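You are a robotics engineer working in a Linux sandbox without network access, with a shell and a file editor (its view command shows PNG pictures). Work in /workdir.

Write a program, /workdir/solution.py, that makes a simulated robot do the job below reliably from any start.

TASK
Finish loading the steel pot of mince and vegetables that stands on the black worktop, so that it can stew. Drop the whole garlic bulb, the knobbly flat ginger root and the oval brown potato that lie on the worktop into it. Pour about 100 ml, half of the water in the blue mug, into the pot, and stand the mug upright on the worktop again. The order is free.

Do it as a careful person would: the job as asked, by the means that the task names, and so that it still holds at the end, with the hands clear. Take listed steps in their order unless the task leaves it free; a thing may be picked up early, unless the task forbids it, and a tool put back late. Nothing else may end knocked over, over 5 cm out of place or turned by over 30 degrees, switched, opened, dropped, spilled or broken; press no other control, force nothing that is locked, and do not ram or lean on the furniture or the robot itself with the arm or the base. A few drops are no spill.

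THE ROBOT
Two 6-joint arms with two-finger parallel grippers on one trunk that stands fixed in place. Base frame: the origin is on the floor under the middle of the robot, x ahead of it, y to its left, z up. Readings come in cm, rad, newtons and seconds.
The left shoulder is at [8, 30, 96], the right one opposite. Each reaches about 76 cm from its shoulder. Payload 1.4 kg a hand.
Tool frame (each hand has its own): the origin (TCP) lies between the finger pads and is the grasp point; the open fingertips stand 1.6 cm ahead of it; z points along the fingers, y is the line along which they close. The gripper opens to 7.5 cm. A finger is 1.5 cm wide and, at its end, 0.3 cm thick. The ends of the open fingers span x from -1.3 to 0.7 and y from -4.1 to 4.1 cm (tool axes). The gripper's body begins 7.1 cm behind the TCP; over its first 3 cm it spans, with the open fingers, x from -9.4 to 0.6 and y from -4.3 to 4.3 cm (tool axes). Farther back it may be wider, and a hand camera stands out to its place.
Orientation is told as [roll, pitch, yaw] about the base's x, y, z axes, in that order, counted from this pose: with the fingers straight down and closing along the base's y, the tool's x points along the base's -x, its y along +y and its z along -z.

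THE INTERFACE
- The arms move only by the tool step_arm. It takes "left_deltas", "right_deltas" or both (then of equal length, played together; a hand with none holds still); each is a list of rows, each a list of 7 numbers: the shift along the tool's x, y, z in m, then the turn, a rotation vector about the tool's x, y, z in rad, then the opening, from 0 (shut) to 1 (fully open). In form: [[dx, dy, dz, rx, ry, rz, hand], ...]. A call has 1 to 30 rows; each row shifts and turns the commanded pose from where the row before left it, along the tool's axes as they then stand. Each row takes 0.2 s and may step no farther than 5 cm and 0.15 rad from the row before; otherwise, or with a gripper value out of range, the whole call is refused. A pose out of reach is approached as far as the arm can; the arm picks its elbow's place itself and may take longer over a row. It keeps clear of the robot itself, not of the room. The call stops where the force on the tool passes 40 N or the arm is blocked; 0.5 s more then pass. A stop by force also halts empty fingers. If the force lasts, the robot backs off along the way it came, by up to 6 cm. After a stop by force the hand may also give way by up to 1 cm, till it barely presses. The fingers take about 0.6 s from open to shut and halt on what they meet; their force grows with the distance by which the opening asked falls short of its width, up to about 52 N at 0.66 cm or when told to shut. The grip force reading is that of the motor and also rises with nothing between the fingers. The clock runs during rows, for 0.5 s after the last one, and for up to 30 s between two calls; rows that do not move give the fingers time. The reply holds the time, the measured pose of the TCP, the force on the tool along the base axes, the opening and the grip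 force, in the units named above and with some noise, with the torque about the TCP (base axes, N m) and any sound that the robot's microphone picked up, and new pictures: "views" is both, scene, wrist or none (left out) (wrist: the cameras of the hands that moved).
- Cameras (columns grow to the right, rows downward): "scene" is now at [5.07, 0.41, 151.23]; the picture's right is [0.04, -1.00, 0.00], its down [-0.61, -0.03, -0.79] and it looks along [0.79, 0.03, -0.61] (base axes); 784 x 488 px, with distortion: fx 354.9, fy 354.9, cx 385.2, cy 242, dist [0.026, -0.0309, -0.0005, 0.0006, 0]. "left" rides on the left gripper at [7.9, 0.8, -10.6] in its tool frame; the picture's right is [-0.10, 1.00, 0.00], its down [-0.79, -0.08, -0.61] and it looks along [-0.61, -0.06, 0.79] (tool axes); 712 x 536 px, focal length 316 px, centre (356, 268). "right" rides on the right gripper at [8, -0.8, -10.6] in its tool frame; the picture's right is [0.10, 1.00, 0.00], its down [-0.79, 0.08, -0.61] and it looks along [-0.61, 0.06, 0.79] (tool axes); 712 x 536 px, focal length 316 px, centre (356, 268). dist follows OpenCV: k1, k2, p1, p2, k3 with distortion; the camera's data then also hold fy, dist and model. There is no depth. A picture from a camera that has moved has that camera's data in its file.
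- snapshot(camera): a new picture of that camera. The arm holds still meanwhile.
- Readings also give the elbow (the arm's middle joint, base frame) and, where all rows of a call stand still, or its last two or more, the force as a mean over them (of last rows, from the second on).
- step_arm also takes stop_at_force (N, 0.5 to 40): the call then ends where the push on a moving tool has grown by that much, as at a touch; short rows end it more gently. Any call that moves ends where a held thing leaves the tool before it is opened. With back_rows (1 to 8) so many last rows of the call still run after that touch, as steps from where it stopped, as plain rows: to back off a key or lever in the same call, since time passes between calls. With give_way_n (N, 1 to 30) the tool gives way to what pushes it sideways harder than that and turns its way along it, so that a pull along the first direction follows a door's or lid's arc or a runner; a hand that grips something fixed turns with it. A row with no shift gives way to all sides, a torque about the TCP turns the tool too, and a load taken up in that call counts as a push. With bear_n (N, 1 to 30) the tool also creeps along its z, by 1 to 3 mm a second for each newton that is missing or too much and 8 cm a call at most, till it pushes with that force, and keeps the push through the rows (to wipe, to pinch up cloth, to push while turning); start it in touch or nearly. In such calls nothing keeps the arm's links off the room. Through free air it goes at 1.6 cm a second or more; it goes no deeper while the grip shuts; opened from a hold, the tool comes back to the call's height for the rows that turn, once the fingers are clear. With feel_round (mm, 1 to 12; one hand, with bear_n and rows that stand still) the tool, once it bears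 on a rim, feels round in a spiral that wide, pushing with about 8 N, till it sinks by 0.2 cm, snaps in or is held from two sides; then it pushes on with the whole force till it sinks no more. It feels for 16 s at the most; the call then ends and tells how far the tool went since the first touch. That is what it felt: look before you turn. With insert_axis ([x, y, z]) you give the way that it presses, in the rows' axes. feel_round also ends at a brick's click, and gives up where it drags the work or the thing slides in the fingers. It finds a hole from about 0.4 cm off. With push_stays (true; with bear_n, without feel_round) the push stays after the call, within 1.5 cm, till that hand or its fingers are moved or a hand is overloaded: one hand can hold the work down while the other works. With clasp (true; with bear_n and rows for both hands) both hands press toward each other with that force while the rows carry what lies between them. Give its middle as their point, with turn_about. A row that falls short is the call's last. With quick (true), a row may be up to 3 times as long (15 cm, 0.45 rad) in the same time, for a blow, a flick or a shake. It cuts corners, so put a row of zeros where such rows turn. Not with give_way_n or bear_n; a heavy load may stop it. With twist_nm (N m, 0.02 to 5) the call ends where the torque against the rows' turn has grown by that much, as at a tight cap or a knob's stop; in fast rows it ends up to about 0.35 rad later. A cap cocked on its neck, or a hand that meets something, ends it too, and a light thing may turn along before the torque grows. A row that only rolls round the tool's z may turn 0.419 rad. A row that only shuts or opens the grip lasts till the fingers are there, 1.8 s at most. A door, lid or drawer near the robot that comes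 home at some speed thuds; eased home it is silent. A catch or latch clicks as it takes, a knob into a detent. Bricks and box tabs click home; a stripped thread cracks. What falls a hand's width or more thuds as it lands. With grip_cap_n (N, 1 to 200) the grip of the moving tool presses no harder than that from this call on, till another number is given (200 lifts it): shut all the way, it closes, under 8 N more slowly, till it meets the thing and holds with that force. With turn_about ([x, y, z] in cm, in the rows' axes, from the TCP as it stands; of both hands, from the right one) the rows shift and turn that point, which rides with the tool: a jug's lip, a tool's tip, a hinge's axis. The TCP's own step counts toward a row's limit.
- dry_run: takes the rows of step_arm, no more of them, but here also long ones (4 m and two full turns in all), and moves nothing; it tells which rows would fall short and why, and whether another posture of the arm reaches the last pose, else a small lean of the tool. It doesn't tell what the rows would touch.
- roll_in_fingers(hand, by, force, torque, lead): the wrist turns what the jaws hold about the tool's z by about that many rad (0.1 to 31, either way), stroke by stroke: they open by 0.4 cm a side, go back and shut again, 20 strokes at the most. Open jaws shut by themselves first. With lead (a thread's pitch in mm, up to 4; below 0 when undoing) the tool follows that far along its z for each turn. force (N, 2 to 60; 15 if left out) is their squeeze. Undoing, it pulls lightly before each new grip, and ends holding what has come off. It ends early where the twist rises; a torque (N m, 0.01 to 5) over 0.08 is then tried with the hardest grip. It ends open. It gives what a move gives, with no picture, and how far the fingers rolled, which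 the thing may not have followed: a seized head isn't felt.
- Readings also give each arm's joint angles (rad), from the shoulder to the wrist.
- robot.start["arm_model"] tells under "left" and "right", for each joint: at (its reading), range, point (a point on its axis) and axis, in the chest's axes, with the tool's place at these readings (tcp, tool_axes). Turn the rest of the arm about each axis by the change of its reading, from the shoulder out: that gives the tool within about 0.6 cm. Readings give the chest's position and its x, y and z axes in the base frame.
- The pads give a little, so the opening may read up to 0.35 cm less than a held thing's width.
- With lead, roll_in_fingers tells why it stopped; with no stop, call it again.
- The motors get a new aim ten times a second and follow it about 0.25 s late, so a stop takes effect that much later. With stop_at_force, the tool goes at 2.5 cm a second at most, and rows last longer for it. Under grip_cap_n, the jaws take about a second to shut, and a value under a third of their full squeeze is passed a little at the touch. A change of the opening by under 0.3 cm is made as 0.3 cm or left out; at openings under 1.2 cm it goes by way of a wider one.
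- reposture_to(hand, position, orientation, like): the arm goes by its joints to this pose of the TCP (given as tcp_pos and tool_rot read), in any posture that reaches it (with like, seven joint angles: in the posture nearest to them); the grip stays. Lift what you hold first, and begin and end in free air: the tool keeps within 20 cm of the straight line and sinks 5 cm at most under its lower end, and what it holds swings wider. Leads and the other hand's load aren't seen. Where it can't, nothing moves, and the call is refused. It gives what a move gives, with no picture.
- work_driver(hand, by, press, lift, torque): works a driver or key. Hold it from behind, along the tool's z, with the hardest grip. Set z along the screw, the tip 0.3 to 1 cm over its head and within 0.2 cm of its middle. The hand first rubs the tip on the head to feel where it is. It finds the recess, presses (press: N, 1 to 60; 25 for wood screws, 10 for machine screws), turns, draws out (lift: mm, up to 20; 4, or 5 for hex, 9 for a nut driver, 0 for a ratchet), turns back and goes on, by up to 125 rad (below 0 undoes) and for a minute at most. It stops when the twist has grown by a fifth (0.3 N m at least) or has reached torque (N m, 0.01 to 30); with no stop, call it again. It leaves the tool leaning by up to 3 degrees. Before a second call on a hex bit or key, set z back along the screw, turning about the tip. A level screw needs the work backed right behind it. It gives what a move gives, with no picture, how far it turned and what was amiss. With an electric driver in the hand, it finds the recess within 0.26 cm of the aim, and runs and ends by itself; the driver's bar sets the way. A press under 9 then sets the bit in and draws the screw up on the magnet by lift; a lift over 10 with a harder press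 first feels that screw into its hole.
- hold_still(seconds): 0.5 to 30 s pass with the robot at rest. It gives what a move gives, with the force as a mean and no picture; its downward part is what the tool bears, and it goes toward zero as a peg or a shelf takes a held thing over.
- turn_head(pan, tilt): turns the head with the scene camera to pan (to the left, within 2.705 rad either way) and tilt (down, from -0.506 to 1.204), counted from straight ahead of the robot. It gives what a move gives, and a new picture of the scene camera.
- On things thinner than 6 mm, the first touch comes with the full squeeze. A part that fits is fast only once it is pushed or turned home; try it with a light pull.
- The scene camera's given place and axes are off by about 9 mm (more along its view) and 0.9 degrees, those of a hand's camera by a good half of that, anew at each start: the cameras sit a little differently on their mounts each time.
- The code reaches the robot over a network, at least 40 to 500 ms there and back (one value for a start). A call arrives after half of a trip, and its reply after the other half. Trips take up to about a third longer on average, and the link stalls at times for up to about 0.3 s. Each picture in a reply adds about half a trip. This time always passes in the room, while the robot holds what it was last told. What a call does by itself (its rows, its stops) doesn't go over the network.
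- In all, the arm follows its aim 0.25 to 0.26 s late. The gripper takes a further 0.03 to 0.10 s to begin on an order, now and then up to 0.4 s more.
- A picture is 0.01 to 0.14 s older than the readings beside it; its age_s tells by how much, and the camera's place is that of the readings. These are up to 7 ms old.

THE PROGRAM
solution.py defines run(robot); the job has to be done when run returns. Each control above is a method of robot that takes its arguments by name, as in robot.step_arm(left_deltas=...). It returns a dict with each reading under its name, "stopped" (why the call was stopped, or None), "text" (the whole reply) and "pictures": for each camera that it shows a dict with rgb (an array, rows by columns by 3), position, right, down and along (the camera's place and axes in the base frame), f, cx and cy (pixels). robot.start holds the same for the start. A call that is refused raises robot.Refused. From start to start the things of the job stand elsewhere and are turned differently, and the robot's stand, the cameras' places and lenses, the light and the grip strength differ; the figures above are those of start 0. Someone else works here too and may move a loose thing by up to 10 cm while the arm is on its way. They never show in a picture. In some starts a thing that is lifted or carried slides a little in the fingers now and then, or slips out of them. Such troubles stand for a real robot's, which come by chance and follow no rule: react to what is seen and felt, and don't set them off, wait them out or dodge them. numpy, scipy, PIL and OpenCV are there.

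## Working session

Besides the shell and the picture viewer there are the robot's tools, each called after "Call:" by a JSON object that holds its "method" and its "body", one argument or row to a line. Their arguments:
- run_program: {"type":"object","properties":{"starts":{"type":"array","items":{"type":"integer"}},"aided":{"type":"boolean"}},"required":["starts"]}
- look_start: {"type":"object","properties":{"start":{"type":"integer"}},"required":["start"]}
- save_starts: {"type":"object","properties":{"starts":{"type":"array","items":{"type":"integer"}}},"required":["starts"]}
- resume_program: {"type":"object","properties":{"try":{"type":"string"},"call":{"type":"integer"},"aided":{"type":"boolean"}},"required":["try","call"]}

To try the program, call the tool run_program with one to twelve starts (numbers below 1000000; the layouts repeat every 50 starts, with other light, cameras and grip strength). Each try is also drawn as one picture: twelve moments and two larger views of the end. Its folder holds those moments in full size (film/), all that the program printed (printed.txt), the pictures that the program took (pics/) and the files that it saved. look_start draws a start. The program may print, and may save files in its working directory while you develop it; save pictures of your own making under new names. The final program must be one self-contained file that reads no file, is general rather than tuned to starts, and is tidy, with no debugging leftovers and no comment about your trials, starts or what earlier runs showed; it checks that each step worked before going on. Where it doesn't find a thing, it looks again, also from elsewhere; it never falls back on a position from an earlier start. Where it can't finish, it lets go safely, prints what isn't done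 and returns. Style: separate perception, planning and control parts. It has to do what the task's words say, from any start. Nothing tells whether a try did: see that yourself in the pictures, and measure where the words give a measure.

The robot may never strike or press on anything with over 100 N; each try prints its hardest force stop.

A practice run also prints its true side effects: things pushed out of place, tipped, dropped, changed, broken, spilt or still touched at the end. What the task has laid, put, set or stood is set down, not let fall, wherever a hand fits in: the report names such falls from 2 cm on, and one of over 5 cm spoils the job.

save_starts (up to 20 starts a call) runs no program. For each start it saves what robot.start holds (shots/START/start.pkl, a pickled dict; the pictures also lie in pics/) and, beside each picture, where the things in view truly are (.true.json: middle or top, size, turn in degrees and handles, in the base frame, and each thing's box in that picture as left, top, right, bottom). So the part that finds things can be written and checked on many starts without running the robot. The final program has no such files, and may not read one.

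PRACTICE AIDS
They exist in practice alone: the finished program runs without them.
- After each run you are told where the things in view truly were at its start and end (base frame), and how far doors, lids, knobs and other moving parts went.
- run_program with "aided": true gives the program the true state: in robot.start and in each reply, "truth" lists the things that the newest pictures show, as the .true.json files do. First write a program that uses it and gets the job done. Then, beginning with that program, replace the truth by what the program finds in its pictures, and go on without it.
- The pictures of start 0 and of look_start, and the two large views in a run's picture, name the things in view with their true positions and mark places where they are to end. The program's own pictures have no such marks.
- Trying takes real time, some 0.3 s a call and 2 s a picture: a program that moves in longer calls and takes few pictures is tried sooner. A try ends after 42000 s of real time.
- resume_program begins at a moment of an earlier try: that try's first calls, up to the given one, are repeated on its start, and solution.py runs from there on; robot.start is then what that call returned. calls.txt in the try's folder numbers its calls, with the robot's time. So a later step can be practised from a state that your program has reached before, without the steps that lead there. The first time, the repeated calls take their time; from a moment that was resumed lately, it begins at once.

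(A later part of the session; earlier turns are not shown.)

Call:
{"method": "run_program", "body": {
  "starts": [71,72,122,50,64,68,101,70,73,36,37,38],
  "aided": true
}}

```text
start 71: the program ran to its end; ended at 127 s after 52 calls; force stops 0; side effects: none; picture: runs/023_start71/film.png
truly, at the start (base frame, cm): garlic bulb middle [63.0, 20.1, 94.6], turned -90.0 degrees; steel pot middle [76.0, 8.1, 97.3], turned -90.0 degrees; ginger root middle [65.0, -6.9, 93.4], turned 0.0 degrees; potato middle [61.4, -18.4, 94.6], turned -72.0 degrees; mug middle [74.1, -25.9, 96.7], turned -152.0 degrees; black worktop top [94.0, -51.0, 92.0], turned -90.0 degrees; front right burner knob middle [67.3, 38.0, 82.8], turned to 0.0 degrees (shut 0.0, open 170.0); wooden spoon middle [74.1, -39.9, 92.6], turned 0.0 degrees; garlic paste jar middle [74.0, -55.0, 97.1], turned -90.0 degrees; left pan cupboard door middle [62.9, -39.1, 51.6], turned to 0.0 degrees (shut 0.0, open 108.0); jar lid middle [74.0, -55.0, 102.0], turned -90.0 degrees
truly, at the end (base frame, cm): garlic bulb middle [63.0, 20.1, 94.6], turned -90.0 degrees; steel pot middle [76.0, 8.1, 97.3], turned -90.0 degrees; ginger root middle [71.9, 2.1, 97.5], turned 17.0 degrees; potato middle [71.8, 7.1, 96.7], turned -148.0 degrees; mug middle [74.1, -25.9, 96.7], turned -152.0 degrees; black worktop top [94.0, -51.0, 92.0], turned -90.0 degrees
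truly, parts that move: front right burner knob turns from 0 (shut) to 170 (open) degrees: 0 at the start, 0 to 0 on the way, 0 at the end; left pan cupboard door turns from 0 (shut) to 108 (open) degrees: 0 at the start, 0 to 0 on the way, 0 at the end; top drawer slides from 0 (shut) to 475 (open) mm: 0 at the start, 0 to 0 on the way, 0 at the end; second drawer slides from 0 (shut) to 475 (open) mm: 0 at the start, 0 to 0 on the way, 0 at the end; back right burner knob turns from 0 (shut) to 170 (open) degrees: 0 at the start, 0 to 0 on the way, 0 at the end
[ WARN:0@200.090] global loadsave.cpp:1063 imwrite_ Unsupported depth image for selected encoder is fallbacked to CV_8U.

start 72: the program ran to its end; ended at 129 s after 52 calls; force stops 0; side effects: none; picture: runs/023_start72/film.png
truly, at the start (base frame, cm): garlic bulb middle [53.0, 20.0, 94.6], turned -90.0 degrees; steel pot middle [66.0, 8.0, 97.3], turned -90.0 degrees; ginger root middle [55.0, -7.0, 93.4], turned 0.0 degrees; potato middle [51.9, -16.3, 94.6], turned 6.0 degrees; mug middle [57.1, -29.6, 96.7], turned -125.0 degrees; black worktop top [84.0, -51.0, 92.0], turned -90.0 degrees; front right burner knob middle [57.3, 38.0, 82.8], turned to 0.0 degrees (shut 0.0, open 170.0); back right burner knob middle [57.3, 45.5, 82.8], turned to 0.0 degrees (shut 0.0, open 170.0); wooden spoon middle [64.1, -40.0, 92.6], turned 0.0 degrees; garlic paste jar middle [64.0, -55.0, 97.1], turned -90.0 degrees; jar lid middle [64.0, -55.0, 102.0], turned -90.0 degrees; medium burner cap middle [74.2, 48.1, 91.9], turned -90.0 degrees; left pan cupboard door middle [52.9, -39.1, 51.6], turned to 0.0 degrees (shut 0.0, open 108.0); sunflower oil bottle middle [80.5, -25.0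, 105.6], turned -120.0 degrees; top drawer middle [72.7, 3.0, 78.9], slid to 0.0 (shut 0.0, open 47.5); onion bowl middle [83.5, -37.5, 95.7], turned -90.0 degrees
truly, at the end (base frame, cm): garlic bulb middle [53.0, 20.0, 94.6], turned -90.0 degrees; steel pot middle [66.0, 8.0, 97.3], turned -90.0 degrees; ginger root middle [66.2, 2.5, 97.8], turned 33.0 degrees; potato middle [63.7, 6.8, 97.1], turned 39.0 degrees; mug middle [57.1, -29.6, 96.7], turned -125.0 degrees; black worktop top [84.0, -51.0, 92.0], turned -90.0 degrees; jar lid middle [64.0, -55.0, 102.0], turned -90.0 degrees; garlic paste jar middle [64.0, -55.0, 97.1], turned -90.0 degrees; back right burner knob middle [57.3, 45.5, 82.8], turned to 0.0 degrees (shut 0.0, open 170.0); front right burner knob middle [57.3, 38.0, 82.8], turned to 0.0 degrees (shut 0.0, open 170.0); wooden spoon middle [64.1, -40.0, 92.6], turned 0.0 degrees
truly, parts that move: front right burner knob turns from 0 (shut) to 170 (open) degrees: 0 at the start, 0 to 0 on the way, 0 at the end; back right burner knob turns from 0 (shut) to 170 (open) degrees: 0 at the start, 0 to 0 on the way, 0 at the end; left pan cupboard door turns from 0 (shut) to 108 (open) degrees: 0 at the start, 0 to 0 on the way, 0 at the end; top drawer slides from 0 (shut) to 475 (open) mm: 0 at the start, 0 to 0 on the way, 0 at the end; second drawer slides from 0 (shut) to 475 (open) mm: 0 at the start, 0 to 0 on the way, 0 at the end
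Looking again: the potato is 1.9 cm from where it was.
[ WARN:0@196.395] global loadsave.cpp:1063 imwrite_ Unsupported depth image for selected encoder is fallbacked to CV_8U.

start 122: the program ran to its end; ended at 133 s after 54 calls; force stops 0; side effects: none; picture: runs/023_start122/film.png
truly, at the start (base frame, cm): garlic bulb middle [53.0, 20.0, 94.6], turned -90.0 degrees; steel pot middle [66.0, 8.0, 97.3], turned -90.0 degrees; ginger root middle [55.0, -7.0, 93.4], turned 0.0 degrees; potato middle [51.9, -16.3, 94.6], turned 6.0 degrees; mug middle [57.1, -29.6, 96.7], turned -125.0 degrees; black worktop top [84.0, -51.0, 92.0], turned -90.0 degrees; front right burner knob middle [57.3, 38.0, 82.8], turned to 0.0 degrees (shut 0.0, open 170.0); back right burner knob middle [57.3, 45.5, 82.8], turned to 0.0 degrees (shut 0.0, open 170.0); wooden spoon middle [64.1, -40.0, 92.6], turned 0.0 degrees; garlic paste jar middle [64.0, -55.0, 97.1], turned -90.0 degrees; jar lid middle [64.0, -55.0, 102.0], turned -90.0 degrees; medium burner cap middle [74.2, 48.1, 91.9], turned -90.0 degrees; left pan cupboard door middle [52.9, -39.1, 51.6], turned to 0.0 degrees (shut 0.0, open 108.0); sunflower oil bottle middle [80.5, -25.0, 105.6], turned -120.0 degrees; top drawer middle [72.7, 3.0, 78.9], slid to 0.0 (shut 0.0, open 47.5); onion bowl middle [83.5, -37.5, 95.7], turned -90.0 degrees
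truly, at the end (base frame, cm): garlic bulb middle [53.0, 20.0, 94.6], turned -90.0 degrees; steel pot middle [66.0, 8.0, 97.3], turned -90.0 degrees; ginger root middle [63.9, 2.9, 97.5], turned 22.0 degrees; potato middle [63.1, 7.9, 97.1], turned 34.0 degrees; mug middle [57.1, -29.6, 96.7], turned -125.0 degrees; black worktop top [84.0, -51.0, 92.0], turned -90.0 degrees; jar lid middle [64.0, -55.0, 102.0], turned -90.0 degrees; garlic paste jar middle [64.0, -55.0, 97.1], turned -90.0 degrees; back right burner knob middle [57.3, 45.5, 82.8], turned to 0.0 degrees (shut 0.0, open 170.0); front right burner knob middle [57.3, 38.0, 82.8], turned to 0.0 degrees (shut 0.0, open 170.0); wooden spoon middle [64.1, -40.0, 92.6], turned 0.0 degrees
truly, parts that move: front right burner knob turns from 0 (shut) to 170 (open) degrees: 0 at the start, 0 to 0 on the way, 0 at the end; back right burner knob turns from 0 (shut) to 170 (open) degrees: 0 at the start, 0 to 0 on the way, 0 at the end; left pan cupboard door turns from 0 (shut) to 108 (open) degrees: 0 at the start, 0 to 0 on the way, 0 at the end; top drawer slides from 0 (shut) to 475 (open) mm: 0 at the start, 0 to 0 on the way, 0 at the end; second drawer slides from 0 (shut) to 475 (open) mm: 0 at the start, 0 to 0 on the way, 0 at the end
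Looking again: the potato is 1.9 cm from where it was.
[ WARN:0@207.416] global loadsave.cpp:1063 imwrite_ Unsupported depth image for selected encoder is fallbacked to CV_8U.

start 50: the program ran to its end; ended at 147 s after 53 calls; force stops 0; side effects: none; picture: runs/023_start50/film.png
truly, at the start (base frame, cm): garlic bulb middle [50.9, 22.0, 94.6], turned -90.0 degrees; steel pot middle [63.9, 10.0, 97.3], turned -90.0 degrees; ginger root middle [52.9, -5.0, 93.4], turned 0.0 degrees; potato middle [51.4, -15.0, 94.6], turned 0.0 degrees; mug middle [64.9, -16.5, 96.7], turned -96.0 degrees; black worktop top [84.0, -51.0, 92.0], turned -90.0 degrees; wooden spoon middle [62.0, -38.0, 92.6], turned 0.0 degrees; front right burner knob middle [57.3, 38.0, 82.8], turned to 0.0 degrees (shut 0.0, open 170.0); garlic paste jar middle [64.0, -55.0, 97.1], turned -90.0 degrees; jar lid middle [64.0, -55.0, 102.0], turned -90.0 degrees; left pan cupboard door middle [52.9, -39.1, 51.6], turned to 0.0 degrees (shut 0.0, open 108.0); sunflower oil bottle middle [78.4, -23.0, 105.6], turned -120.0 degrees; onion bowl middle [81.4, -35.5, 95.7], turned -90.0 degrees
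truly, at the end (base frame, cm): garlic bulb middle [50.9, 22.0, 94.6], turned -90.0 degrees; steel pot middle [63.9, 10.0, 97.3], turned -90.0 degrees; ginger root middle [62.3, 4.6, 97.6], turned 40.0 degrees; potato middle [61.1, 10.1, 97.1], turned 48.0 degrees; mug middle [64.9, -16.5, 96.7], turned -96.0 degrees; black worktop top [84.0, -51.0, 92.0], turned -90.0 degrees; jar lid middle [64.0, -55.0, 102.0], turned -90.0 degrees; wooden spoon middle [62.0, -38.0, 92.6], turned 0.0 degrees; garlic paste jar middle [64.0, -55.0, 97.1], turned -90.0 degrees; back right burner knob middle [57.3, 45.5, 82.8], turned to 0.0 degrees (shut 0.0, open 170.0); front right burner knob middle [57.3, 38.0, 82.8], turned to 0.0 degrees (shut 0.0, open 170.0)
truly, parts that move: front right burner knob turns from 0 (shut) to 170 (open) degrees: 0 at the start, 0 to 0 on the way, 0 at the end; left pan cupboard door turns from 0 (shut) to 108 (open) degrees: 0 at the start, 0 to 0 on the way, 0 at the end; back right burner knob turns from 0 (shut) to 170 (open) degrees: 0 at the start, 0 to 0 on the way, 0 at the end; top drawer slides from 0 (shut) to 475 (open) mm: 0 at the start, 0 to 0 on the way, 0 at the end; second drawer slides from 0 (shut) to 475 (open) mm: 0 at the start, 0 to 0 on the way, 0 at the end
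Looking again: the potato is 2.3 cm from where it was.
Looking again: the ginger root is not where it was.
[ WARN:0@263.089] global loadsave.cpp:1063 imwrite_ Unsupported depth image for selected encoder is fallbacked to CV_8U.

start 64: the program ran to its end; ended at 133 s after 55 calls; force stops 0; side effects: none; picture: runs/023_start64/film.png
truly, at the start (base frame, cm): garlic bulb middle [53.0, 19.1, 94.6], turned -90.0 degrees; steel pot middle [66.0, 7.1, 97.3], turned -90.0 degrees; ginger root middle [55.0, -7.9, 93.4], turned 0.0 degrees; potato middle [51.5, -17.5, 94.6], turned 97.0 degrees; mug middle [64.5, -26.3, 96.7], turned -131.0 degrees; black worktop top [84.0, -51.0, 92.0], turned -90.0 degrees; front right burner knob middle [57.3, 38.0, 82.8], turned to 0.0 degrees (shut 0.0, open 170.0); back right burner knob middle [57.3, 45.5, 82.8], turned to 0.0 degrees (shut 0.0, open 170.0); wooden spoon middle [64.1, -40.9, 92.6], turned 0.0 degrees; garlic paste jar middle [64.0, -55.0, 97.1], turned -90.0 degrees; jar lid middle [64.0, -55.0, 102.0], turned -90.0 degrees; medium burner cap middle [74.2, 48.1, 91.9], turned -90.0 degrees; left pan cupboard door middle [52.9, -39.1, 51.6], turned to 0.0 degrees (shut 0.0, open 108.0); sunflower oil bottle middle [80.5, -25.9, 105.6], turned -120.0 degrees; top drawer middle [72.7, 3.0, 78.9], slid to 0.0 (shut 0.0, open 47.5)
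truly, at the end (base frame, cm): garlic bulb middle [53.0, 19.1, 94.6], turned -90.0 degrees; steel pot middle [66.0, 7.1, 97.3], turned -90.0 degrees; ginger root middle [63.7, -1.5, 96.9], turned -6.0 degrees; potato middle [63.5, 7.3, 97.2], turned 39.0 degrees; mug middle [64.5, -26.3, 96.7], turned -131.0 degrees; black worktop top [84.0, -51.0, 92.0], turned -90.0 degrees; jar lid middle [64.0, -55.0, 102.0], turned -90.0 degrees; back right burner knob middle [57.3, 45.5, 82.8], turned to 0.0 degrees (shut 0.0, open 170.0); front right burner knob middle [57.3, 38.0, 82.8], turned to 0.0 degrees (shut 0.0, open 170.0); garlic paste jar middle [64.0, -55.0, 97.1], turned -90.0 degrees; wooden spoon middle [64.1, -40.9, 92.6], turned 0.0 degrees
truly, parts that move: front right burner knob turns from 0 (shut) to 170 (open) degrees: 0 at the start, 0 to 0 on the way, 0 at the end; back right burner knob turns from 0 (shut) to 170 (open) degrees: 0 at the start, 0 to 0 on the way, 0 at the end; left pan cupboard door turns from 0 (shut) to 108 (open) degrees: 0 at the start, 0 to 0 on the way, 0 at the end; top drawer slides from 0 (shut) to 475 (open) mm: 0 at the start, 0 to 0 on the way, 0 at the end; second drawer slides from 0 (shut) to 475 (open) mm: 0 at the start, 0 to 0 on the way, 0 at the end
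Looking again: the potato is not where it was.
[ WARN:0@217.286] global loadsave.cpp:1063 imwrite_ Unsupported depth image for selected encoder is fallbacked to CV_8U.

start 68: the program ran to its end; ended at 138 s after 54 calls; force stops 0; side effects: none; picture: runs/023_start68/film.png
truly, at the start (base frame, cm): garlic bulb middle [53.0, 28.1, 94.6], turned -90.0 degrees; steel pot middle [66.0, 16.1, 97.3], turned -90.0 degrees; ginger root middle [55.0, 1.1, 93.4], turned 0.0 degrees; potato middle [51.4, -13.3, 94.6], turned -103.0 degrees; mug middle [67.0, -18.6, 96.7], turned -11.0 degrees; black worktop top [84.0, -41.0, 92.0], turned -90.0 degrees; front right burner knob middle [57.3, 48.0, 82.8], turned to 0.0 degrees (shut 0.0, open 170.0); wooden spoon middle [64.1, -31.9, 92.6], turned 0.0 degrees; garlic paste jar middle [64.0, -45.0, 97.1], turned -90.0 degrees; back right burner knob middle [57.3, 55.5, 82.8], turned to 0.0 degrees (shut 0.0, open 170.0); jar lid middle [64.0, -45.0, 102.0], turned -90.0 degrees; top drawer middle [72.7, 13.0, 78.9], slid to 0.0 (shut 0.0, open 47.5); left pan cupboard door middle [52.9, -29.1, 51.6], turned to 0.0 degrees (shut 0.0, open 108.0); second drawer middle [72.7, 13.0, 64.3], slid to 0.0 (shut 0.0, open 47.5); medium burner cap middle [74.2, 58.1, 91.9], turned -90.0 degrees; onion bowl middle [83.5, -29.4, 95.7], turned -90.0 degrees
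truly, at the end (base frame, cm): garlic bulb middle [53.0, 28.1, 94.6], turned -90.0 degrees; steel pot middle [66.0, 16.1, 97.3], turned -90.0 degrees; ginger root middle [65.0, 22.9, 97.1], turned -45.0 degrees; potato middle [59.0, 12.7, 96.6], turned -147.0 degrees; mug middle [67.0, -18.6, 96.7], turned -11.0 degrees; black worktop top [84.0, -41.0, 92.0], turned -90.0 degrees; jar lid middle [64.0, -45.0, 102.0], turned -90.0 degrees; garlic paste jar middle [64.0, -45.0, 97.1], turned -90.0 degrees; front right burner knob middle [57.3, 48.0, 82.8], turned to 0.0 degrees (shut 0.0, open 170.0); back right burner knob middle [57.3, 55.5, 82.8], turned to 0.0 degrees (shut 0.0, open 170.0); wooden spoon middle [64.1, -31.9, 92.6], turned 0.0 degrees
truly, parts that move: front right burner knob turns from 0 (shut) to 170 (open) degrees: 0 at the start, 0 to 0 on the way, 0 at the end; back right burner knob turns from 0 (shut) to 170 (open) degrees: 0 at the start, 0 to 0 on the way, 0 at the end; top drawer slides from 0 (shut) to 475 (open) mm: 0 at the start, 0 to 0 on the way, 0 at the end; left pan cupboard door turns from 0 (shut) to 108 (open) degrees: 0 at the start, 0 to 0 on the way, 0 at the end; second drawer slides from 0 (shut) to 475 (open) mm: 0 at the start, 0 to 0 on the way, 0 at the end
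Looking again: the ginger root is 3.7 cm from where it was.
Looking again: the ginger root is 3.7 cm from where it was.
[ WARN:0@258.996] global loadsave.cpp:1063 imwrite_ Unsupported depth image for selected encoder is fallbacked to CV_8U.

start 101: the program ran to its end; ended at 121 s after 44 calls; force stops 0; side effects: none; picture: runs/023_start101/film.png
truly, at the start (base frame, cm): garlic bulb middle [43.0, 13.9, 94.6], turned -90.0 degrees; steel pot middle [56.0, 1.9, 97.3], turned -90.0 degrees; ginger root middle [45.0, -13.1, 93.4], turned 0.0 degrees; potato middle [49.9, -22.3, 94.6], turned 169.0 degrees; mug middle [47.2, -36.2, 96.7], turned -151.0 degrees; black worktop top [74.0, -56.0, 92.0], turned -90.0 degrees; front right burner knob middle [47.3, 33.0, 82.8], turned to 0.0 degrees (shut 0.0, open 170.0); wooden spoon middle [54.1, -46.1, 92.6], turned 0.0 degrees; medium burner cap middle [64.2, 43.1, 91.9], turned -90.0 degrees; oven temperature knob middle [47.3, 61.8, 82.8], turned to 0.0 degrees (shut 0.0, open 270.0); garlic paste jar middle [54.0, -60.0, 97.1], turned -90.0 degrees; jar lid middle [54.0, -60.0, 102.0], turned -90.0 degrees; left pan cupboard door middle [42.9, -44.1, 51.6], turned to 0.0 degrees (shut 0.0, open 108.0); sunflower oil bottle middle [70.5, -31.1, 105.6], turned -120.0 degrees; top drawer middle [62.7, -2.0, 78.9], slid to 0.0 (shut 0.0, open 47.5); teaspoon middle [72.5, -23.1, 92.7], turned -10.0 degrees
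truly, at the end (base frame, cm): garlic bulb middle [43.0, 13.9, 94.6], turned -90.0 degrees; steel pot middle [56.0, 1.9, 97.3], turned -90.0 degrees; ginger root middle [54.9, 9.1, 97.1], turned -55.0 degrees; potato middle [51.1, -0.1, 97.3], turned -144.0 degrees; mug middle [47.2, -36.2, 96.7], turned -151.0 degrees; black worktop top [74.0, -56.0, 92.0], turned -90.0 degrees; jar lid middle [54.0, -60.0, 102.0], turned -90.0 degrees; wooden spoon middle [54.1, -46.1, 92.6], turned 0.0 degrees; back right burner knob middle [47.3, 40.5, 82.8], turned to 0.0 degrees (shut 0.0, open 170.0); garlic paste jar middle [54.0, -60.0, 97.1], turned -90.0 degrees; front right burner knob middle [47.3, 33.0, 82.8], turned to 0.0 degrees (shut 0.0, open 170.0); oven temperature knob middle [47.3, 61.8, 82.8], turned to 0.0 degrees (shut 0.0, open 270.0); medium burner cap middle [64.2, 43.1, 91.9], turned -90.0 degrees
truly, parts that move: front right burner knob turns from 0 (shut) to 170 (open) degrees: 0 at the start, 0 to 0 on the way, 0 at the end; oven temperature knob turns from 0 (shut) to 270 (open) degrees: 0 at the start, 0 to 0 on the way, 0 at the end; left pan cupboard door turns from 0 (shut) to 108 (open) degrees: 0 at the start, 0 to 0 on the way, 0 at the end; top drawer slides from 0 (shut) to 475 (open) mm: 0 at the start, 0 to 0 on the way, 0 at the end; back right burner knob turns from 0 (shut) to 170 (open) degrees: 0 at the start, 0 to 0 on the way, 0 at the end; second drawer slides from 0 (shut) to 475 (open) mm: 0 at the start, 0 to 0 on the way, 0 at the end
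[ WARN:0@208.653] global loadsave.cpp:1063 imwrite_ Unsupported depth image for selected encoder is fallbacked to CV_8U.

start 70: the program ran to its end; ended at 106 s after 42 calls; force stops 0; side effects: none; picture: runs/023_start70/film.png
truly, at the start (base frame, cm): garlic bulb middle [38.0, 14.2, 94.6], turned -90.0 degrees; steel pot middle [51.0, 2.2, 97.3], turned -90.0 degrees; ginger root middle [40.0, -12.8, 93.4], turned 0.0 degrees; potato middle [38.5, -22.8, 94.6], turned 0.0 degrees; mug middle [53.5, -24.9, 96.7], turned -94.0 degrees; black worktop top [69.0, -56.0, 92.0], turned -90.0 degrees; front right burner knob middle [42.3, 33.0, 82.8], turned to 0.0 degrees (shut 0.0, open 170.0); back right burner knob middle [42.3, 40.5, 82.8], turned to 0.0 degrees (shut 0.0, open 170.0); jar lid middle [49.0, -60.0, 102.0], turned -90.0 degrees; wooden spoon middle [49.1, -45.8, 92.6], turned 0.0 degrees; garlic paste jar middle [49.0, -60.0, 97.1], turned -90.0 degrees; medium burner cap middle [59.2, 43.1, 91.9], turned -90.0 degrees; oven temperature knob middle [42.3, 61.8, 82.8], turned to 0.0 degrees (shut 0.0, open 270.0); pan support middle [71.5, 42.8, 91.8], turned -90.0 degrees; sunflower oil bottle middle [65.5, -30.8, 105.6], turned -120.0 degrees
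truly, at the end (base frame, cm): garlic bulb middle [38.0, 14.2, 94.6], turned -90.0 degrees; steel pot middle [51.0, 2.2, 97.3], turned -90.0 degrees; ginger root middle [53.3, 7.2, 97.6], turned 40.0 degrees; potato middle [49.1, -0.1, 97.4], turned 28.0 degrees; mug middle [53.5, -24.9, 96.7], turned -94.0 degrees; black worktop top [69.0, -56.0, 92.0], turned -90.0 degrees; jar lid middle [49.0, -60.0, 102.0], turned -90.0 degrees; wooden spoon middle [49.1, -45.8, 92.6], turned 0.0 degrees; back right burner knob middle [42.3, 40.5, 82.8], turned to 0.0 degrees (shut 0.0, open 170.0); garlic paste jar middle [49.0, -60.0, 97.1], turned -90.0 degrees; front right burner knob middle [42.3, 33.0, 82.8], turned to 0.0 degrees (shut 0.0, open 170.0); medium burner cap middle [59.2, 43.1, 91.9], turned -90.0 degrees; oven temperature knob middle [42.3, 61.8, 82.8], turned to 0.0 degrees (shut 0.0, open 270.0); sunflower oil bottle middle [65.5, -30.8, 105.6], turned -120.0 degrees; lid middle [65.5, -30.8, 118.7], turned -120.0 degrees; onion bowl middle [68.5, -43.3, 95.7], turned -90.0 degrees
truly, parts that move: front right burner knob turns from 0 (shut) to 170 (open) degrees: 0 at the start, 0 to 0 on the way, 0 at the end; back right burner knob turns from 0 (shut) to 170 (open) degrees: 0 at the start, 0 to 0 on the way, 0 at the end; oven temperature knob turns from 0 (shut) to 270 (open) degrees: 0 at the start, 0 to 0 on the way, 0 at the end; top drawer slides from 0 (shut) to 475 (open) mm: 0 at the start, 0 to 0 on the way, 0 at the end; back left burner knob turns from 0 (shut) to 170 (open) degrees: 0 at the start, 0 to 0 on the way, 0 at the end; second drawer slides from 0 (shut) to 475 (open) mm: 0 at the start, 0 to 0 on the way, 0 at the end
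[ WARN:0@171.453] global loadsave.cpp:1063 imwrite_ Unsupported depth image for selected encoder is fallbacked to CV_8U.

start 73: the program ran to its end; ended at 135 s after 45 calls; force stops 0; side effects: none; picture: runs/023_start73/film.png
truly, at the start (base frame, cm): garlic bulb middle [43.0, 18.3, 94.6], turned -90.0 degrees; steel pot middle [56.0, 6.3, 97.3], turned -90.0 degrees; ginger root middle [45.0, -8.7, 93.4], turned 0.0 degrees; potato middle [42.5, -29.9, 94.6], turned -90.0 degrees; mug middle [55.6, -23.3, 96.7], turned -20.0 degrees; black worktop top [74.0, -51.0, 92.0], turned -90.0 degrees; front right burner knob middle [47.3, 38.0, 82.8], turned to 0.0 degrees (shut 0.0, open 170.0); wooden spoon middle [54.1, -41.7, 92.6], turned 0.0 degrees; garlic paste jar middle [54.0, -55.0, 97.1], turned -90.0 degrees; jar lid middle [54.0, -55.0, 102.0], turned -90.0 degrees; medium burner cap middle [64.2, 48.1, 91.9], turned -90.0 degrees; left pan cupboard door middle [42.9, -39.1, 51.6], turned to 0.0 degrees (shut 0.0, open 108.0); top drawer middle [62.7, 3.0, 78.9], slid to 0.0 (shut 0.0, open 47.5); onion bowl middle [73.5, -39.2, 95.7], turned -90.0 degrees
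truly, at the end (base frame, cm): garlic bulb middle [43.0, 18.3, 94.6], turned -90.0 degrees; steel pot middle [56.0, 6.3, 97.3], turned -90.0 degrees; ginger root middle [54.3, 13.4, 96.9], turned -32.0 degrees; potato middle [52.7, 4.7, 97.2], turned 32.0 degrees; mug middle [55.6, -23.3, 96.7], turned -20.0 degrees; black worktop top [74.0, -51.0, 92.0], turned -90.0 degrees; jar lid middle [54.0, -55.0, 102.0], turned -90.0 degrees; garlic paste jar middle [54.0, -55.0, 97.1], turned -90.0 degrees; wooden spoon middle [54.1, -41.7, 92.6], turned 0.0 degrees; back right burner knob middle [47.3, 45.5, 82.8], turned to 0.0 degrees (shut 0.0, open 170.0); front right burner knob middle [47.3, 38.0, 82.8], turned to 0.0 degrees (shut 0.0, open 170.0); medium burner cap middle [64.2, 48.1, 91.9], turned -90.0 degrees; oven temperature knob middle [47.3, 66.8, 82.8], turned to 0.0 degrees (shut 0.0, open 270.0)
truly, parts that move: front right burner knob turns from 0 (shut) to 170 (open) degrees: 0 at the start, 0 to 0 on the way, 0 at the end; left pan cupboard door turns from 0 (shut) to 108 (open) degrees: 0 at the start, 0 to 0 on the way, 0 at the end; top drawer slides from 0 (shut) to 475 (open) mm: 0 at the start, 0 to 0 on the way, 0 at the end; back right burner knob turns from 0 (shut) to 170 (open) degrees: 0 at the start, 0 to 0 on the way, 0 at the end; oven temperature knob turns from 0 (shut) to 270 (open) degrees: 0 at the start, 0 to 0 on the way, 0 at the end; second drawer slides from 0 (shut) to 475 (open) mm: 0 at the start, 0 to 0 on the way, 0 at the end
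Looking again: the ginger root is 2.2 cm from where it was.
[ WARN:0@248.282] global loadsave.cpp:1063 imwrite_ Unsupported depth image for selected encoder is fallbacked to CV_8U.

start 36: the program ran to its end; ended at 107 s after 44 calls; force stops 0; side effects: none; picture: runs/023_start36/film.png
truly, at the start (base frame, cm): garlic bulb middle [53.0, 28.2, 94.6], turned -90.0 degrees; steel pot middle [66.0, 16.2, 97.3], turned -90.0 degrees; ginger root middle [55.0, 1.2, 93.4], turned 0.0 degrees; potato middle [51.8, -22.1, 94.6], turned -71.0 degrees; mug middle [67.7, -18.1, 96.7], turned 2.0 degrees; black worktop top [84.0, -41.0, 92.0], turned -90.0 degrees; front right burner knob middle [57.3, 48.0, 82.8], turned to 0.0 degrees (shut 0.0, open 170.0); back right burner knob middle [57.3, 55.5, 82.8], turned to 0.0 degrees (shut 0.0, open 170.0); wooden spoon middle [64.1, -31.8, 92.6], turned 0.0 degrees; garlic paste jar middle [64.0, -45.0, 97.1], turned -90.0 degrees; top drawer middle [72.7, 13.0, 78.9], slid to 0.0 (shut 0.0, open 47.5); jar lid middle [64.0, -45.0, 102.0], turned -90.0 degrees; left pan cupboard door middle [52.9, -29.1, 51.6], turned to 0.0 degrees (shut 0.0, open 108.0); second drawer middle [72.7, 13.0, 64.3], slid to 0.0 (shut 0.0, open 47.5); medium burner cap middle [74.2, 58.1, 91.9], turned -90.0 degrees
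truly, at the end (base frame, cm): garlic bulb middle [53.0, 28.2, 94.6], turned -90.0 degrees; steel pot middle [66.0, 16.2, 97.3], turned -90.0 degrees; ginger root middle [59.7, 21.1, 96.2], turned -19.0 degrees; potato middle [63.1, 13.9, 97.1], turned 41.0 degrees; mug middle [67.7, -18.1, 96.7], turned 2.0 degrees; black worktop top [84.0, -41.0, 92.0], turned -90.0 degrees; jar lid middle [64.0, -45.0, 102.0], turned -90.0 degrees; garlic paste jar middle [64.0, -45.0, 97.1], turned -90.0 degrees; front right burner knob middle [57.3, 48.0, 82.8], turned to 0.0 degrees (shut 0.0, open 170.0); back right burner knob middle [57.3, 55.5, 82.8], turned to 0.0 degrees (shut 0.0, open 170.0)
truly, parts that move: front right burner knob turns from 0 (shut) to 170 (open) degrees: 0 at the start, 0 to 0 on the way, 0 at the end; back right burner knob turns from 0 (shut) to 170 (open) degrees: 0 at the start, 0 to 0 on the way, 0 at the end; top drawer slides from 0 (shut) to 475 (open) mm: 0 at the start, 0 to 0 on the way, 0 at the end; left pan cupboard door turns from 0 (shut) to 108 (open) degrees: 0 at the start, 0 to 0 on the way, 0 at the end; second drawer slides from 0 (shut) to 475 (open) mm: 0 at the start, 0 to 0 on the way, 0 at the end
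[ WARN:0@177.336] global loadsave.cpp:1063 imwrite_ Unsupported depth image for selected encoder is fallbacked to CV_8U.

start 37: the program ran to its end; ended at 143 s after 50 calls; force stops 0; side effects: none; picture: runs/023_start37/film.png
truly, at the start (base frame, cm): garlic bulb middle [53.0, 22.0, 94.6], turned -90.0 degrees; steel pot middle [66.0, 10.0, 97.3], turned -90.0 degrees; ginger root middle [55.0, -5.0, 93.4], turned 0.0 degrees; potato middle [53.1, -24.3, 94.6], turned 126.0 degrees; mug middle [67.0, -24.3, 96.7], turned -3.0 degrees; black worktop top [84.0, -51.0, 92.0], turned -90.0 degrees; back right burner knob middle [57.3, 45.5, 82.8], turned to 0.0 degrees (shut 0.0, open 170.0); wooden spoon middle [64.1, -38.0, 92.6], turned 0.0 degrees; garlic paste jar middle [64.0, -55.0, 97.1], turned -90.0 degrees; jar lid middle [64.0, -55.0, 102.0], turned -90.0 degrees; medium burner cap middle [74.2, 48.1, 91.9], turned -90.0 degrees; left pan cupboard door middle [52.9, -39.1, 51.6], turned to 0.0 degrees (shut 0.0, open 108.0); top drawer middle [72.7, 3.0, 78.9], slid to 0.0 (shut 0.0, open 47.5); sunflower oil bottle middle [80.5, -23.0, 105.6], turned -120.0 degrees; onion bowl middle [83.5, -35.5, 95.7], turned -90.0 degrees
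truly, at the end (base frame, cm): garlic bulb middle [53.0, 22.0, 94.6], turned -90.0 degrees; steel pot middle [66.0, 10.0, 97.3], turned -90.0 degrees; ginger root middle [65.4, 16.1, 96.9], turned -59.0 degrees; potato middle [63.2, 8.1, 97.0], turned -154.0 degrees; mug middle [67.0, -24.3, 96.7], turned -3.0 degrees; black worktop top [84.0, -51.0, 92.0], turned -90.0 degrees; jar lid middle [64.0, -55.0, 102.0], turned -90.0 degrees; front right burner knob middle [57.3, 38.0, 82.8], turned to 0.0 degrees (shut 0.0, open 170.0); back right burner knob middle [57.3, 45.5, 82.8], turned to 0.0 degrees (shut 0.0, open 170.0); garlic paste jar middle [64.0, -55.0, 97.1], turned -90.0 degrees; wooden spoon middle [64.1, -38.0, 92.6], turned 0.0 degrees
truly, parts that move: back right burner knob turns from 0 (shut) to 170 (open) degrees: 0 at the start, 0 to 0 on the way, 0 at the end; left pan cupboard door turns from 0 (shut) to 108 (open) degrees: 0 at the start, 0 to 0 on the way, 0 at the end; top drawer slides from 0 (shut) to 475 (open) mm: 0 at the start, 0 to 0 on the way, 0 at the end; front right burner knob turns from 0 (shut) to 170 (open) degrees: 0 at the start, 0 to 0 on the way, 0 at the end; second drawer slides from 0 (shut) to 475 (open) mm: 0 at the start, 0 to 0 on the way, 0 at the end
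Looking again: the ginger root is 2.2 cm from where it was.
[ WARN:0@249.835] global loadsave.cpp:1063 imwrite_ Unsupported depth image for selected encoder is fallbacked to CV_8U.

start 38: the program ran to its end; ended at 142 s after 57 calls; force stops 0; side effects: none; picture: runs/023_start38/film.png
truly, at the start (base frame, cm): garlic bulb middle [53.0, 18.9, 94.6], turned -90.0 degrees; steel pot middle [66.0, 6.9, 97.3], turned -90.0 degrees; ginger root middle [55.0, -8.1, 93.4], turned 0.0 degrees; potato middle [54.9, -17.2, 94.6], turned 9.0 degrees; mug middle [64.1, -28.7, 96.7], turned -159.0 degrees; black worktop top [84.0, -51.0, 92.0], turned -90.0 degrees; front right burner knob middle [57.3, 38.0, 82.8], turned to 0.0 degrees (shut 0.0, open 170.0); back right burner knob middle [57.3, 45.5, 82.8], turned to 0.0 degrees (shut 0.0, open 170.0); wooden spoon middle [64.1, -41.1, 92.6], turned 0.0 degrees; garlic paste jar middle [64.0, -55.0, 97.1], turned -90.0 degrees; jar lid middle [64.0, -55.0, 102.0], turned -90.0 degrees; medium burner cap middle [74.2, 48.1, 91.9], turned -90.0 degrees; left pan cupboard door middle [52.9, -39.1, 51.6], turned to 0.0 degrees (shut 0.0, open 108.0); sunflower oil bottle middle [80.5, -26.1, 105.6], turned -120.0 degrees; top drawer middle [72.7, 3.0, 78.9], slid to 0.0 (shut 0.0, open 47.5); onion bowl middle [83.5, -38.6, 95.7], turned -90.0 degrees
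truly, at the end (base frame, cm): garlic bulb middle [53.0, 18.9, 94.6], turned -90.0 degrees; steel pot middle [66.0, 6.9, 97.3], turned -90.0 degrees; ginger root middle [62.7, 0.5, 97.7], turned 23.0 degrees; potato middle [63.2, 5.7, 97.0], turned 34.0 degrees; mug middle [64.1, -28.7, 96.7], turned -159.0 degrees; black worktop top [84.0, -51.0, 92.0], turned -90.0 degrees; jar lid middle [64.0, -55.0, 102.0], turned -90.0 degrees; garlic paste jar middle [64.0, -55.0, 97.1], turned -90.0 degrees; back right burner knob middle [57.3, 45.5, 82.8], turned to 0.0 degrees (shut 0.0, open 170.0); front right burner knob middle [57.3, 38.0, 82.8], turned to 0.0 degrees (shut 0.0, open 170.0); wooden spoon middle [64.1, -41.1, 92.6], turned 0.0 degrees
truly, parts that move: front right burner knob turns from 0 (shut) to 170 (open) degrees: 0 at the start, 0 to 0 on the way, 0 at the end; back right burner knob turns from 0 (shut) to 170 (open) degrees: 0 at the start, 0 to 0 on the way, 0 at the end; left pan cupboard door turns from 0 (shut) to 108 (open) degrees: 0 at the start, 0 to 0 on the way, 0 at the end; top drawer slides from 0 (shut) to 475 (open) mm: 0 at the start, 0 to 0 on the way, 0 at the end; second drawer slides from 0 (shut) to 475 (open) mm: 0 at the start, 0 to 0 on the way, 0 at the end
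Looking again: the ginger root is 2.9 cm from where it was.
Looking again: the ginger root is 1.9 cm from where it was.
[ WARN:0@275.838] global loadsave.cpp:1063 imwrite_ Unsupported depth image for selected encoder is fallbacked to CV_8U.
```

```bash
cd /workdir; for s in 71 72 122 50 64 68 101 70 73 36 37 38; do echo == $s; grep 'GINGER\|reached ginger\|MISHAP\|patch' runs/023_start$s/dbg.txt | cut -c1-260; done
```

```text
== 71
[31|78s] patch potato 40.6875
[40|99s] reached ginger root right q [ 25.   45.3  67.6  11.3 -15.8 -10.5] cost 1.61 width 6.6 pitch 57.5
[40|99s] GINGER home [64.93 -6.97 92.01] -1.8 in tool [1.19 0.13 0.95]
[41|100s] GINGER a w 7.5 F [-1.7, -0.3, 0.1] tip [66.3  -6.95 92.89] head 6.1 truth ([65.0, -6.9, 93.4], 0.0, 0)
[43|104s] GINGER b w 6.51 F [-7.6, -1.8, 0.2] tip [66.31 -7.01 92.88] head 6.0 truth ([65.0, -7.0, 93.4], 0.0, 0)
[52|126s] patch ginger root 16.375
== 72
[13|36s] MISHAP the potato is 1.9 cm from where it was
[32|82s] patch potato 52.4375
[40|103s] reached ginger root right q [ 31.4  25.4 100.3  -0.4 -21.8 -14.9] cost 2.05 width 6.6 pitch 57.5
[40|103s] GINGER home [55.66 -6.25 92.  ] -2.7 in tool [1.28 0.1  0.92]
[41|104s] GINGER a w 7.5 F [-4.3, -2.7, 0.2] tip [57.09 -6.22 92.98] head 5.4 truth ([55.0, -7.0, 93.4], 0.0, 0)
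[43|107s] GINGER b w 6.51 F [-1.4, -1.3, 0.8] tip [57.09 -6.21 93.01] head 5.4 truth ([55.0, -7.1, 93.4], 0.0, 0)
[52|128s] patch ginger root 18.1875
== 122
[13|36s] MISHAP the potato is 1.9 cm from where it was
[36|88s] patch potato 48.3125
[44|109s] reached ginger root right q [ 31.2  25.2 103.   -6.4 -20.6 -12.5] cost 2.02 width 6.6 pitch 60.0
[44|109s] GINGER home [55.97 -6.42 92.  ] -0.9 in tool [1.33 0.07 0.84]
[45|110s] GINGER a w 7.46 F [-3.6, -1.5, 0.5] tip [57.44 -6.33 93.06] head 7.4 truth ([55.0, -7.0, 93.4], 0.0, 0)
[47|113s] GINGER b w 6.46 F [-1.8, -1.1, 1.0] tip [57.47 -6.36 93.05] head 7.3 truth ([55.0, -7.1, 93.4], 0.0, 0)
[54|132s] patch ginger root 22.625
== 50
[13|37s] MISHAP the potato is 2.3 cm from where it was
[31|84s] patch potato 51.25
[34|97s] MISHAP the ginger root is not where it was
[43|121s] reached ginger root right q [ 21.1  38.5  64.3  51.2  -9.1 -17.7] cost 0.81 width 6.6 pitch 27.5
[43|121s] GINGER home [ 55.19 -13.85  92.  ] -6.8 in tool [0.72 0.16 1.55]
[44|122s] GINGER a w 7.48 F [-5.3, -2.3, -0.8] tip [ 56.12 -13.99  92.42] head 1.0 truth ([54.6, -13.0, 93.4], -7.0, 0)
[46|126s] GINGER b w 6.47 F [-6.0, -2.1, 0.2] tip [ 56.11 -13.98  92.41] head 1.3 truth ([54.6, -13.1, 93.4], -6.0, 0)
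[53|146s] patch ginger root 15.8125
== 64
[18|42s] MISHAP the potato is not where it was
[38|93s] patch potato 52.0625
[44|110s] reached ginger root right q [ 27.9  25.7 101.3  -5.4 -18.1 -10.5] cost 2.33 width 6.6 pitch 60.0
[44|110s] GINGER home [54.76 -7.85 92.  ] -0.9 in tool [1.24 0.2  1.02]
[45|111s] GINGER a w 7.5 F [-3.8, -1.5, -0.3] tip [56.05 -7.89 93.06] head 6.8 truth ([55.0, -7.9, 93.4], 0.0, 0)
[47|113s] GINGER b w 6.48 F [-3.1, -2.1, -0.6] tip [56.23 -7.8  93.13] head 6.9 truth ([55.2, -8.0, 93.4], 0.0, 0)
[55|133s] patch ginger root 18.8125
== 68
[30|67s] patch potato 16.9375
[33|79s] MISHAP the ginger root is 3.7 cm from where it was
[37|94s] MISHAP the ginger root is 3.7 cm from where it was
[44|115s] reached ginger root left q [-41.4  34.5  84.1  14.4  38.1  29.8] cost 2.47 width 6.6 pitch 57.5
[44|115s] GINGER home [55.7   1.39 92.  ] -2.7 in tool [1.18 0.04 1.15]
[45|116s] GINGER a w 7.5 F [-5.1, 3.4, -0.2] tip [56.88  1.47 93.02] head 5.7 truth ([55.0, 1.1, 93.4], 0.0, 0)
[47|118s] GINGER b w 6.47 F [-6.2, 3.6, 0.8] tip [56.91  1.48 93.  ] head 5.4 truth ([55.0, 0.9, 93.4], -1.0, 0)
== 101
[25|68s] patch potato 38.5625
[34|93s] reached ginger root left q [-58.3  47.3  62.1  28.7  47.7  39.4] cost 2.58 width 6.6 pitch 60.0
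[34|93s] GINGER home [ 45.02 -13.23  92.  ] -7.6 in tool [1.23 0.02 0.93]
[35|94s] GINGER a w 7.5 F [0.9, -0.9, -2.3] tip [ 46.37 -13.24  93.  ] head 0.4 truth ([45.0, -13.1, 93.4], 0.0, 0)
[37|98s] GINGER b w 6.5 F [2.3, -3.7, 0.2] tip [ 46.29 -13.18  93.05] head 0.4 truth ([45.0, -13.0, 93.4], 0.0, 0)
[44|121s] patch ginger root 30.75
== 70
[24|59s] patch potato 49.4375
[31|78s] reached ginger root right q [ 36.3  -5.7 136.8  -4.3 -26.2 -18.6] cost 1.84 width 6.6 pitch 57.5
[31|78s] GINGER home [ 40.71 -13.35  92.  ] -3.4 in tool [1.25 0.01 0.9 ]
[32|79s] GINGER a w 7.45 F [-1.3, -0.3, -0.3] tip [ 42.14 -13.25  92.93] head 4.7 truth ([40.0, -12.8, 93.4], 0.0, 0)
[34|81s] GINGER b w 6.52 F [-1.9, -0.4, -0.1] tip [ 42.15 -13.27  92.94] head 4.7 truth ([40.0, -12.7, 93.4], 0.0, 0)
[42|105s] patch ginger root 33.8125
== 73
[24|68s] patch potato 42.8125
[27|81s] MISHAP the ginger root is 2.2 cm from where it was
[34|108s] reached ginger root left q [-51.8  28.7  96.2  -0.3  29.5  12.8] cost 7.34 width 6.6 pitch 60.1
[34|108s] GINGER home [44.2  -8.08 91.99] -28.3 in tool [ 1.26 -0.02  1.33]
[35|109s] GINGER a w 7.49 F [2.5, -4.4, 0.6] tip [45.12 -8.5  93.2 ] head -17.2 truth ([45.0, -8.7, 93.4], 0.0, 0)
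[37|112s] GINGER b w 5.58 F [2.1, -2.7, -0.2] tip [45.13 -8.43 93.11] head -17.3 truth ([45.2, -8.9, 93.6], 0.0, 5)
[45|135s] patch ginger root 29.0625
== 36
[27|66s] patch potato 47.9375
[34|85s] reached ginger root left q [-40.   35.2  85.3   8.8  37.5  26.2] cost 3.46 width 6.6 pitch 60.0
[34|85s] GINGER home [54.4   1.54 92.  ] -3.6 in tool [1.08 0.03 0.88]
[35|86s] GINGER a w 7.5 F [-2.9, 1.9, 1.3] tip [55.72  1.62 92.83] head 4.7 truth ([55.0, 1.2, 93.4], 0.0, 0)
[37|89s] GINGER b w 6.5 F [-0.7, -0.2, 1.5] tip [55.89  1.53 92.9 ] head 4.0 truth ([55.1, 1.3, 93.4], 0.0, 0)
[44|107s] patch ginger root 14.0
== 37
[26|72s] patch potato 48.5625
[29|86s] MISHAP the ginger root is 2.2 cm from where it was
[38|114s] reached ginger root left q [-45.3  49.7  56.8  30.9  43.   36.7] cost 1.75 width 6.6 pitch 57.5
[38|114s] GINGER home [56.01 -5.33 92.  ] 0.8 in tool [1.29 0.16 0.93]
[39|115s] GINGER a w 7.5 F [1.4, -2.8, 1.3] tip [57.44 -5.27 92.97] head 8.8 truth ([55.0, -5.0, 93.4], 0.0, 0)
[41|119s] GINGER b w 6.51 F [-0.2, 0.0, 0.4] tip [57.47 -5.28 92.89] head 8.7 truth ([55.1, -5.1, 93.4], 0.0, 0)
[50|142s] patch ginger root 33.5
== 38
[28|64s] patch potato 44.125
[33|79s] MISHAP the ginger root is 2.9 cm from where it was
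[39|98s] MISHAP the ginger root is 1.9 cm from where it was
[46|119s] reached ginger root right q [ 22.9  24.9 100.8  -0.9   5.3   3.7] cost 1.85 width 6.6 pitch 55.0
[46|119s] GINGER home [55.35 -6.95 91.99] 21.5 in tool [1.22 0.16 1.16]
[47|120s] GINGER a w 7.47 F [-5.1, -1.2, -0.8] tip [56.5  -6.49 93.01] head 29.4 truth ([55.0, -8.1, 93.4], 0.0, 0)
[49|122s] GINGER b w 6.06 F [-2.8, -1.1, 0.1] tip [56.45 -6.51 92.97] head 29.4 truth ([55.3, -8.6, 93.4], 7.0, 0)
```

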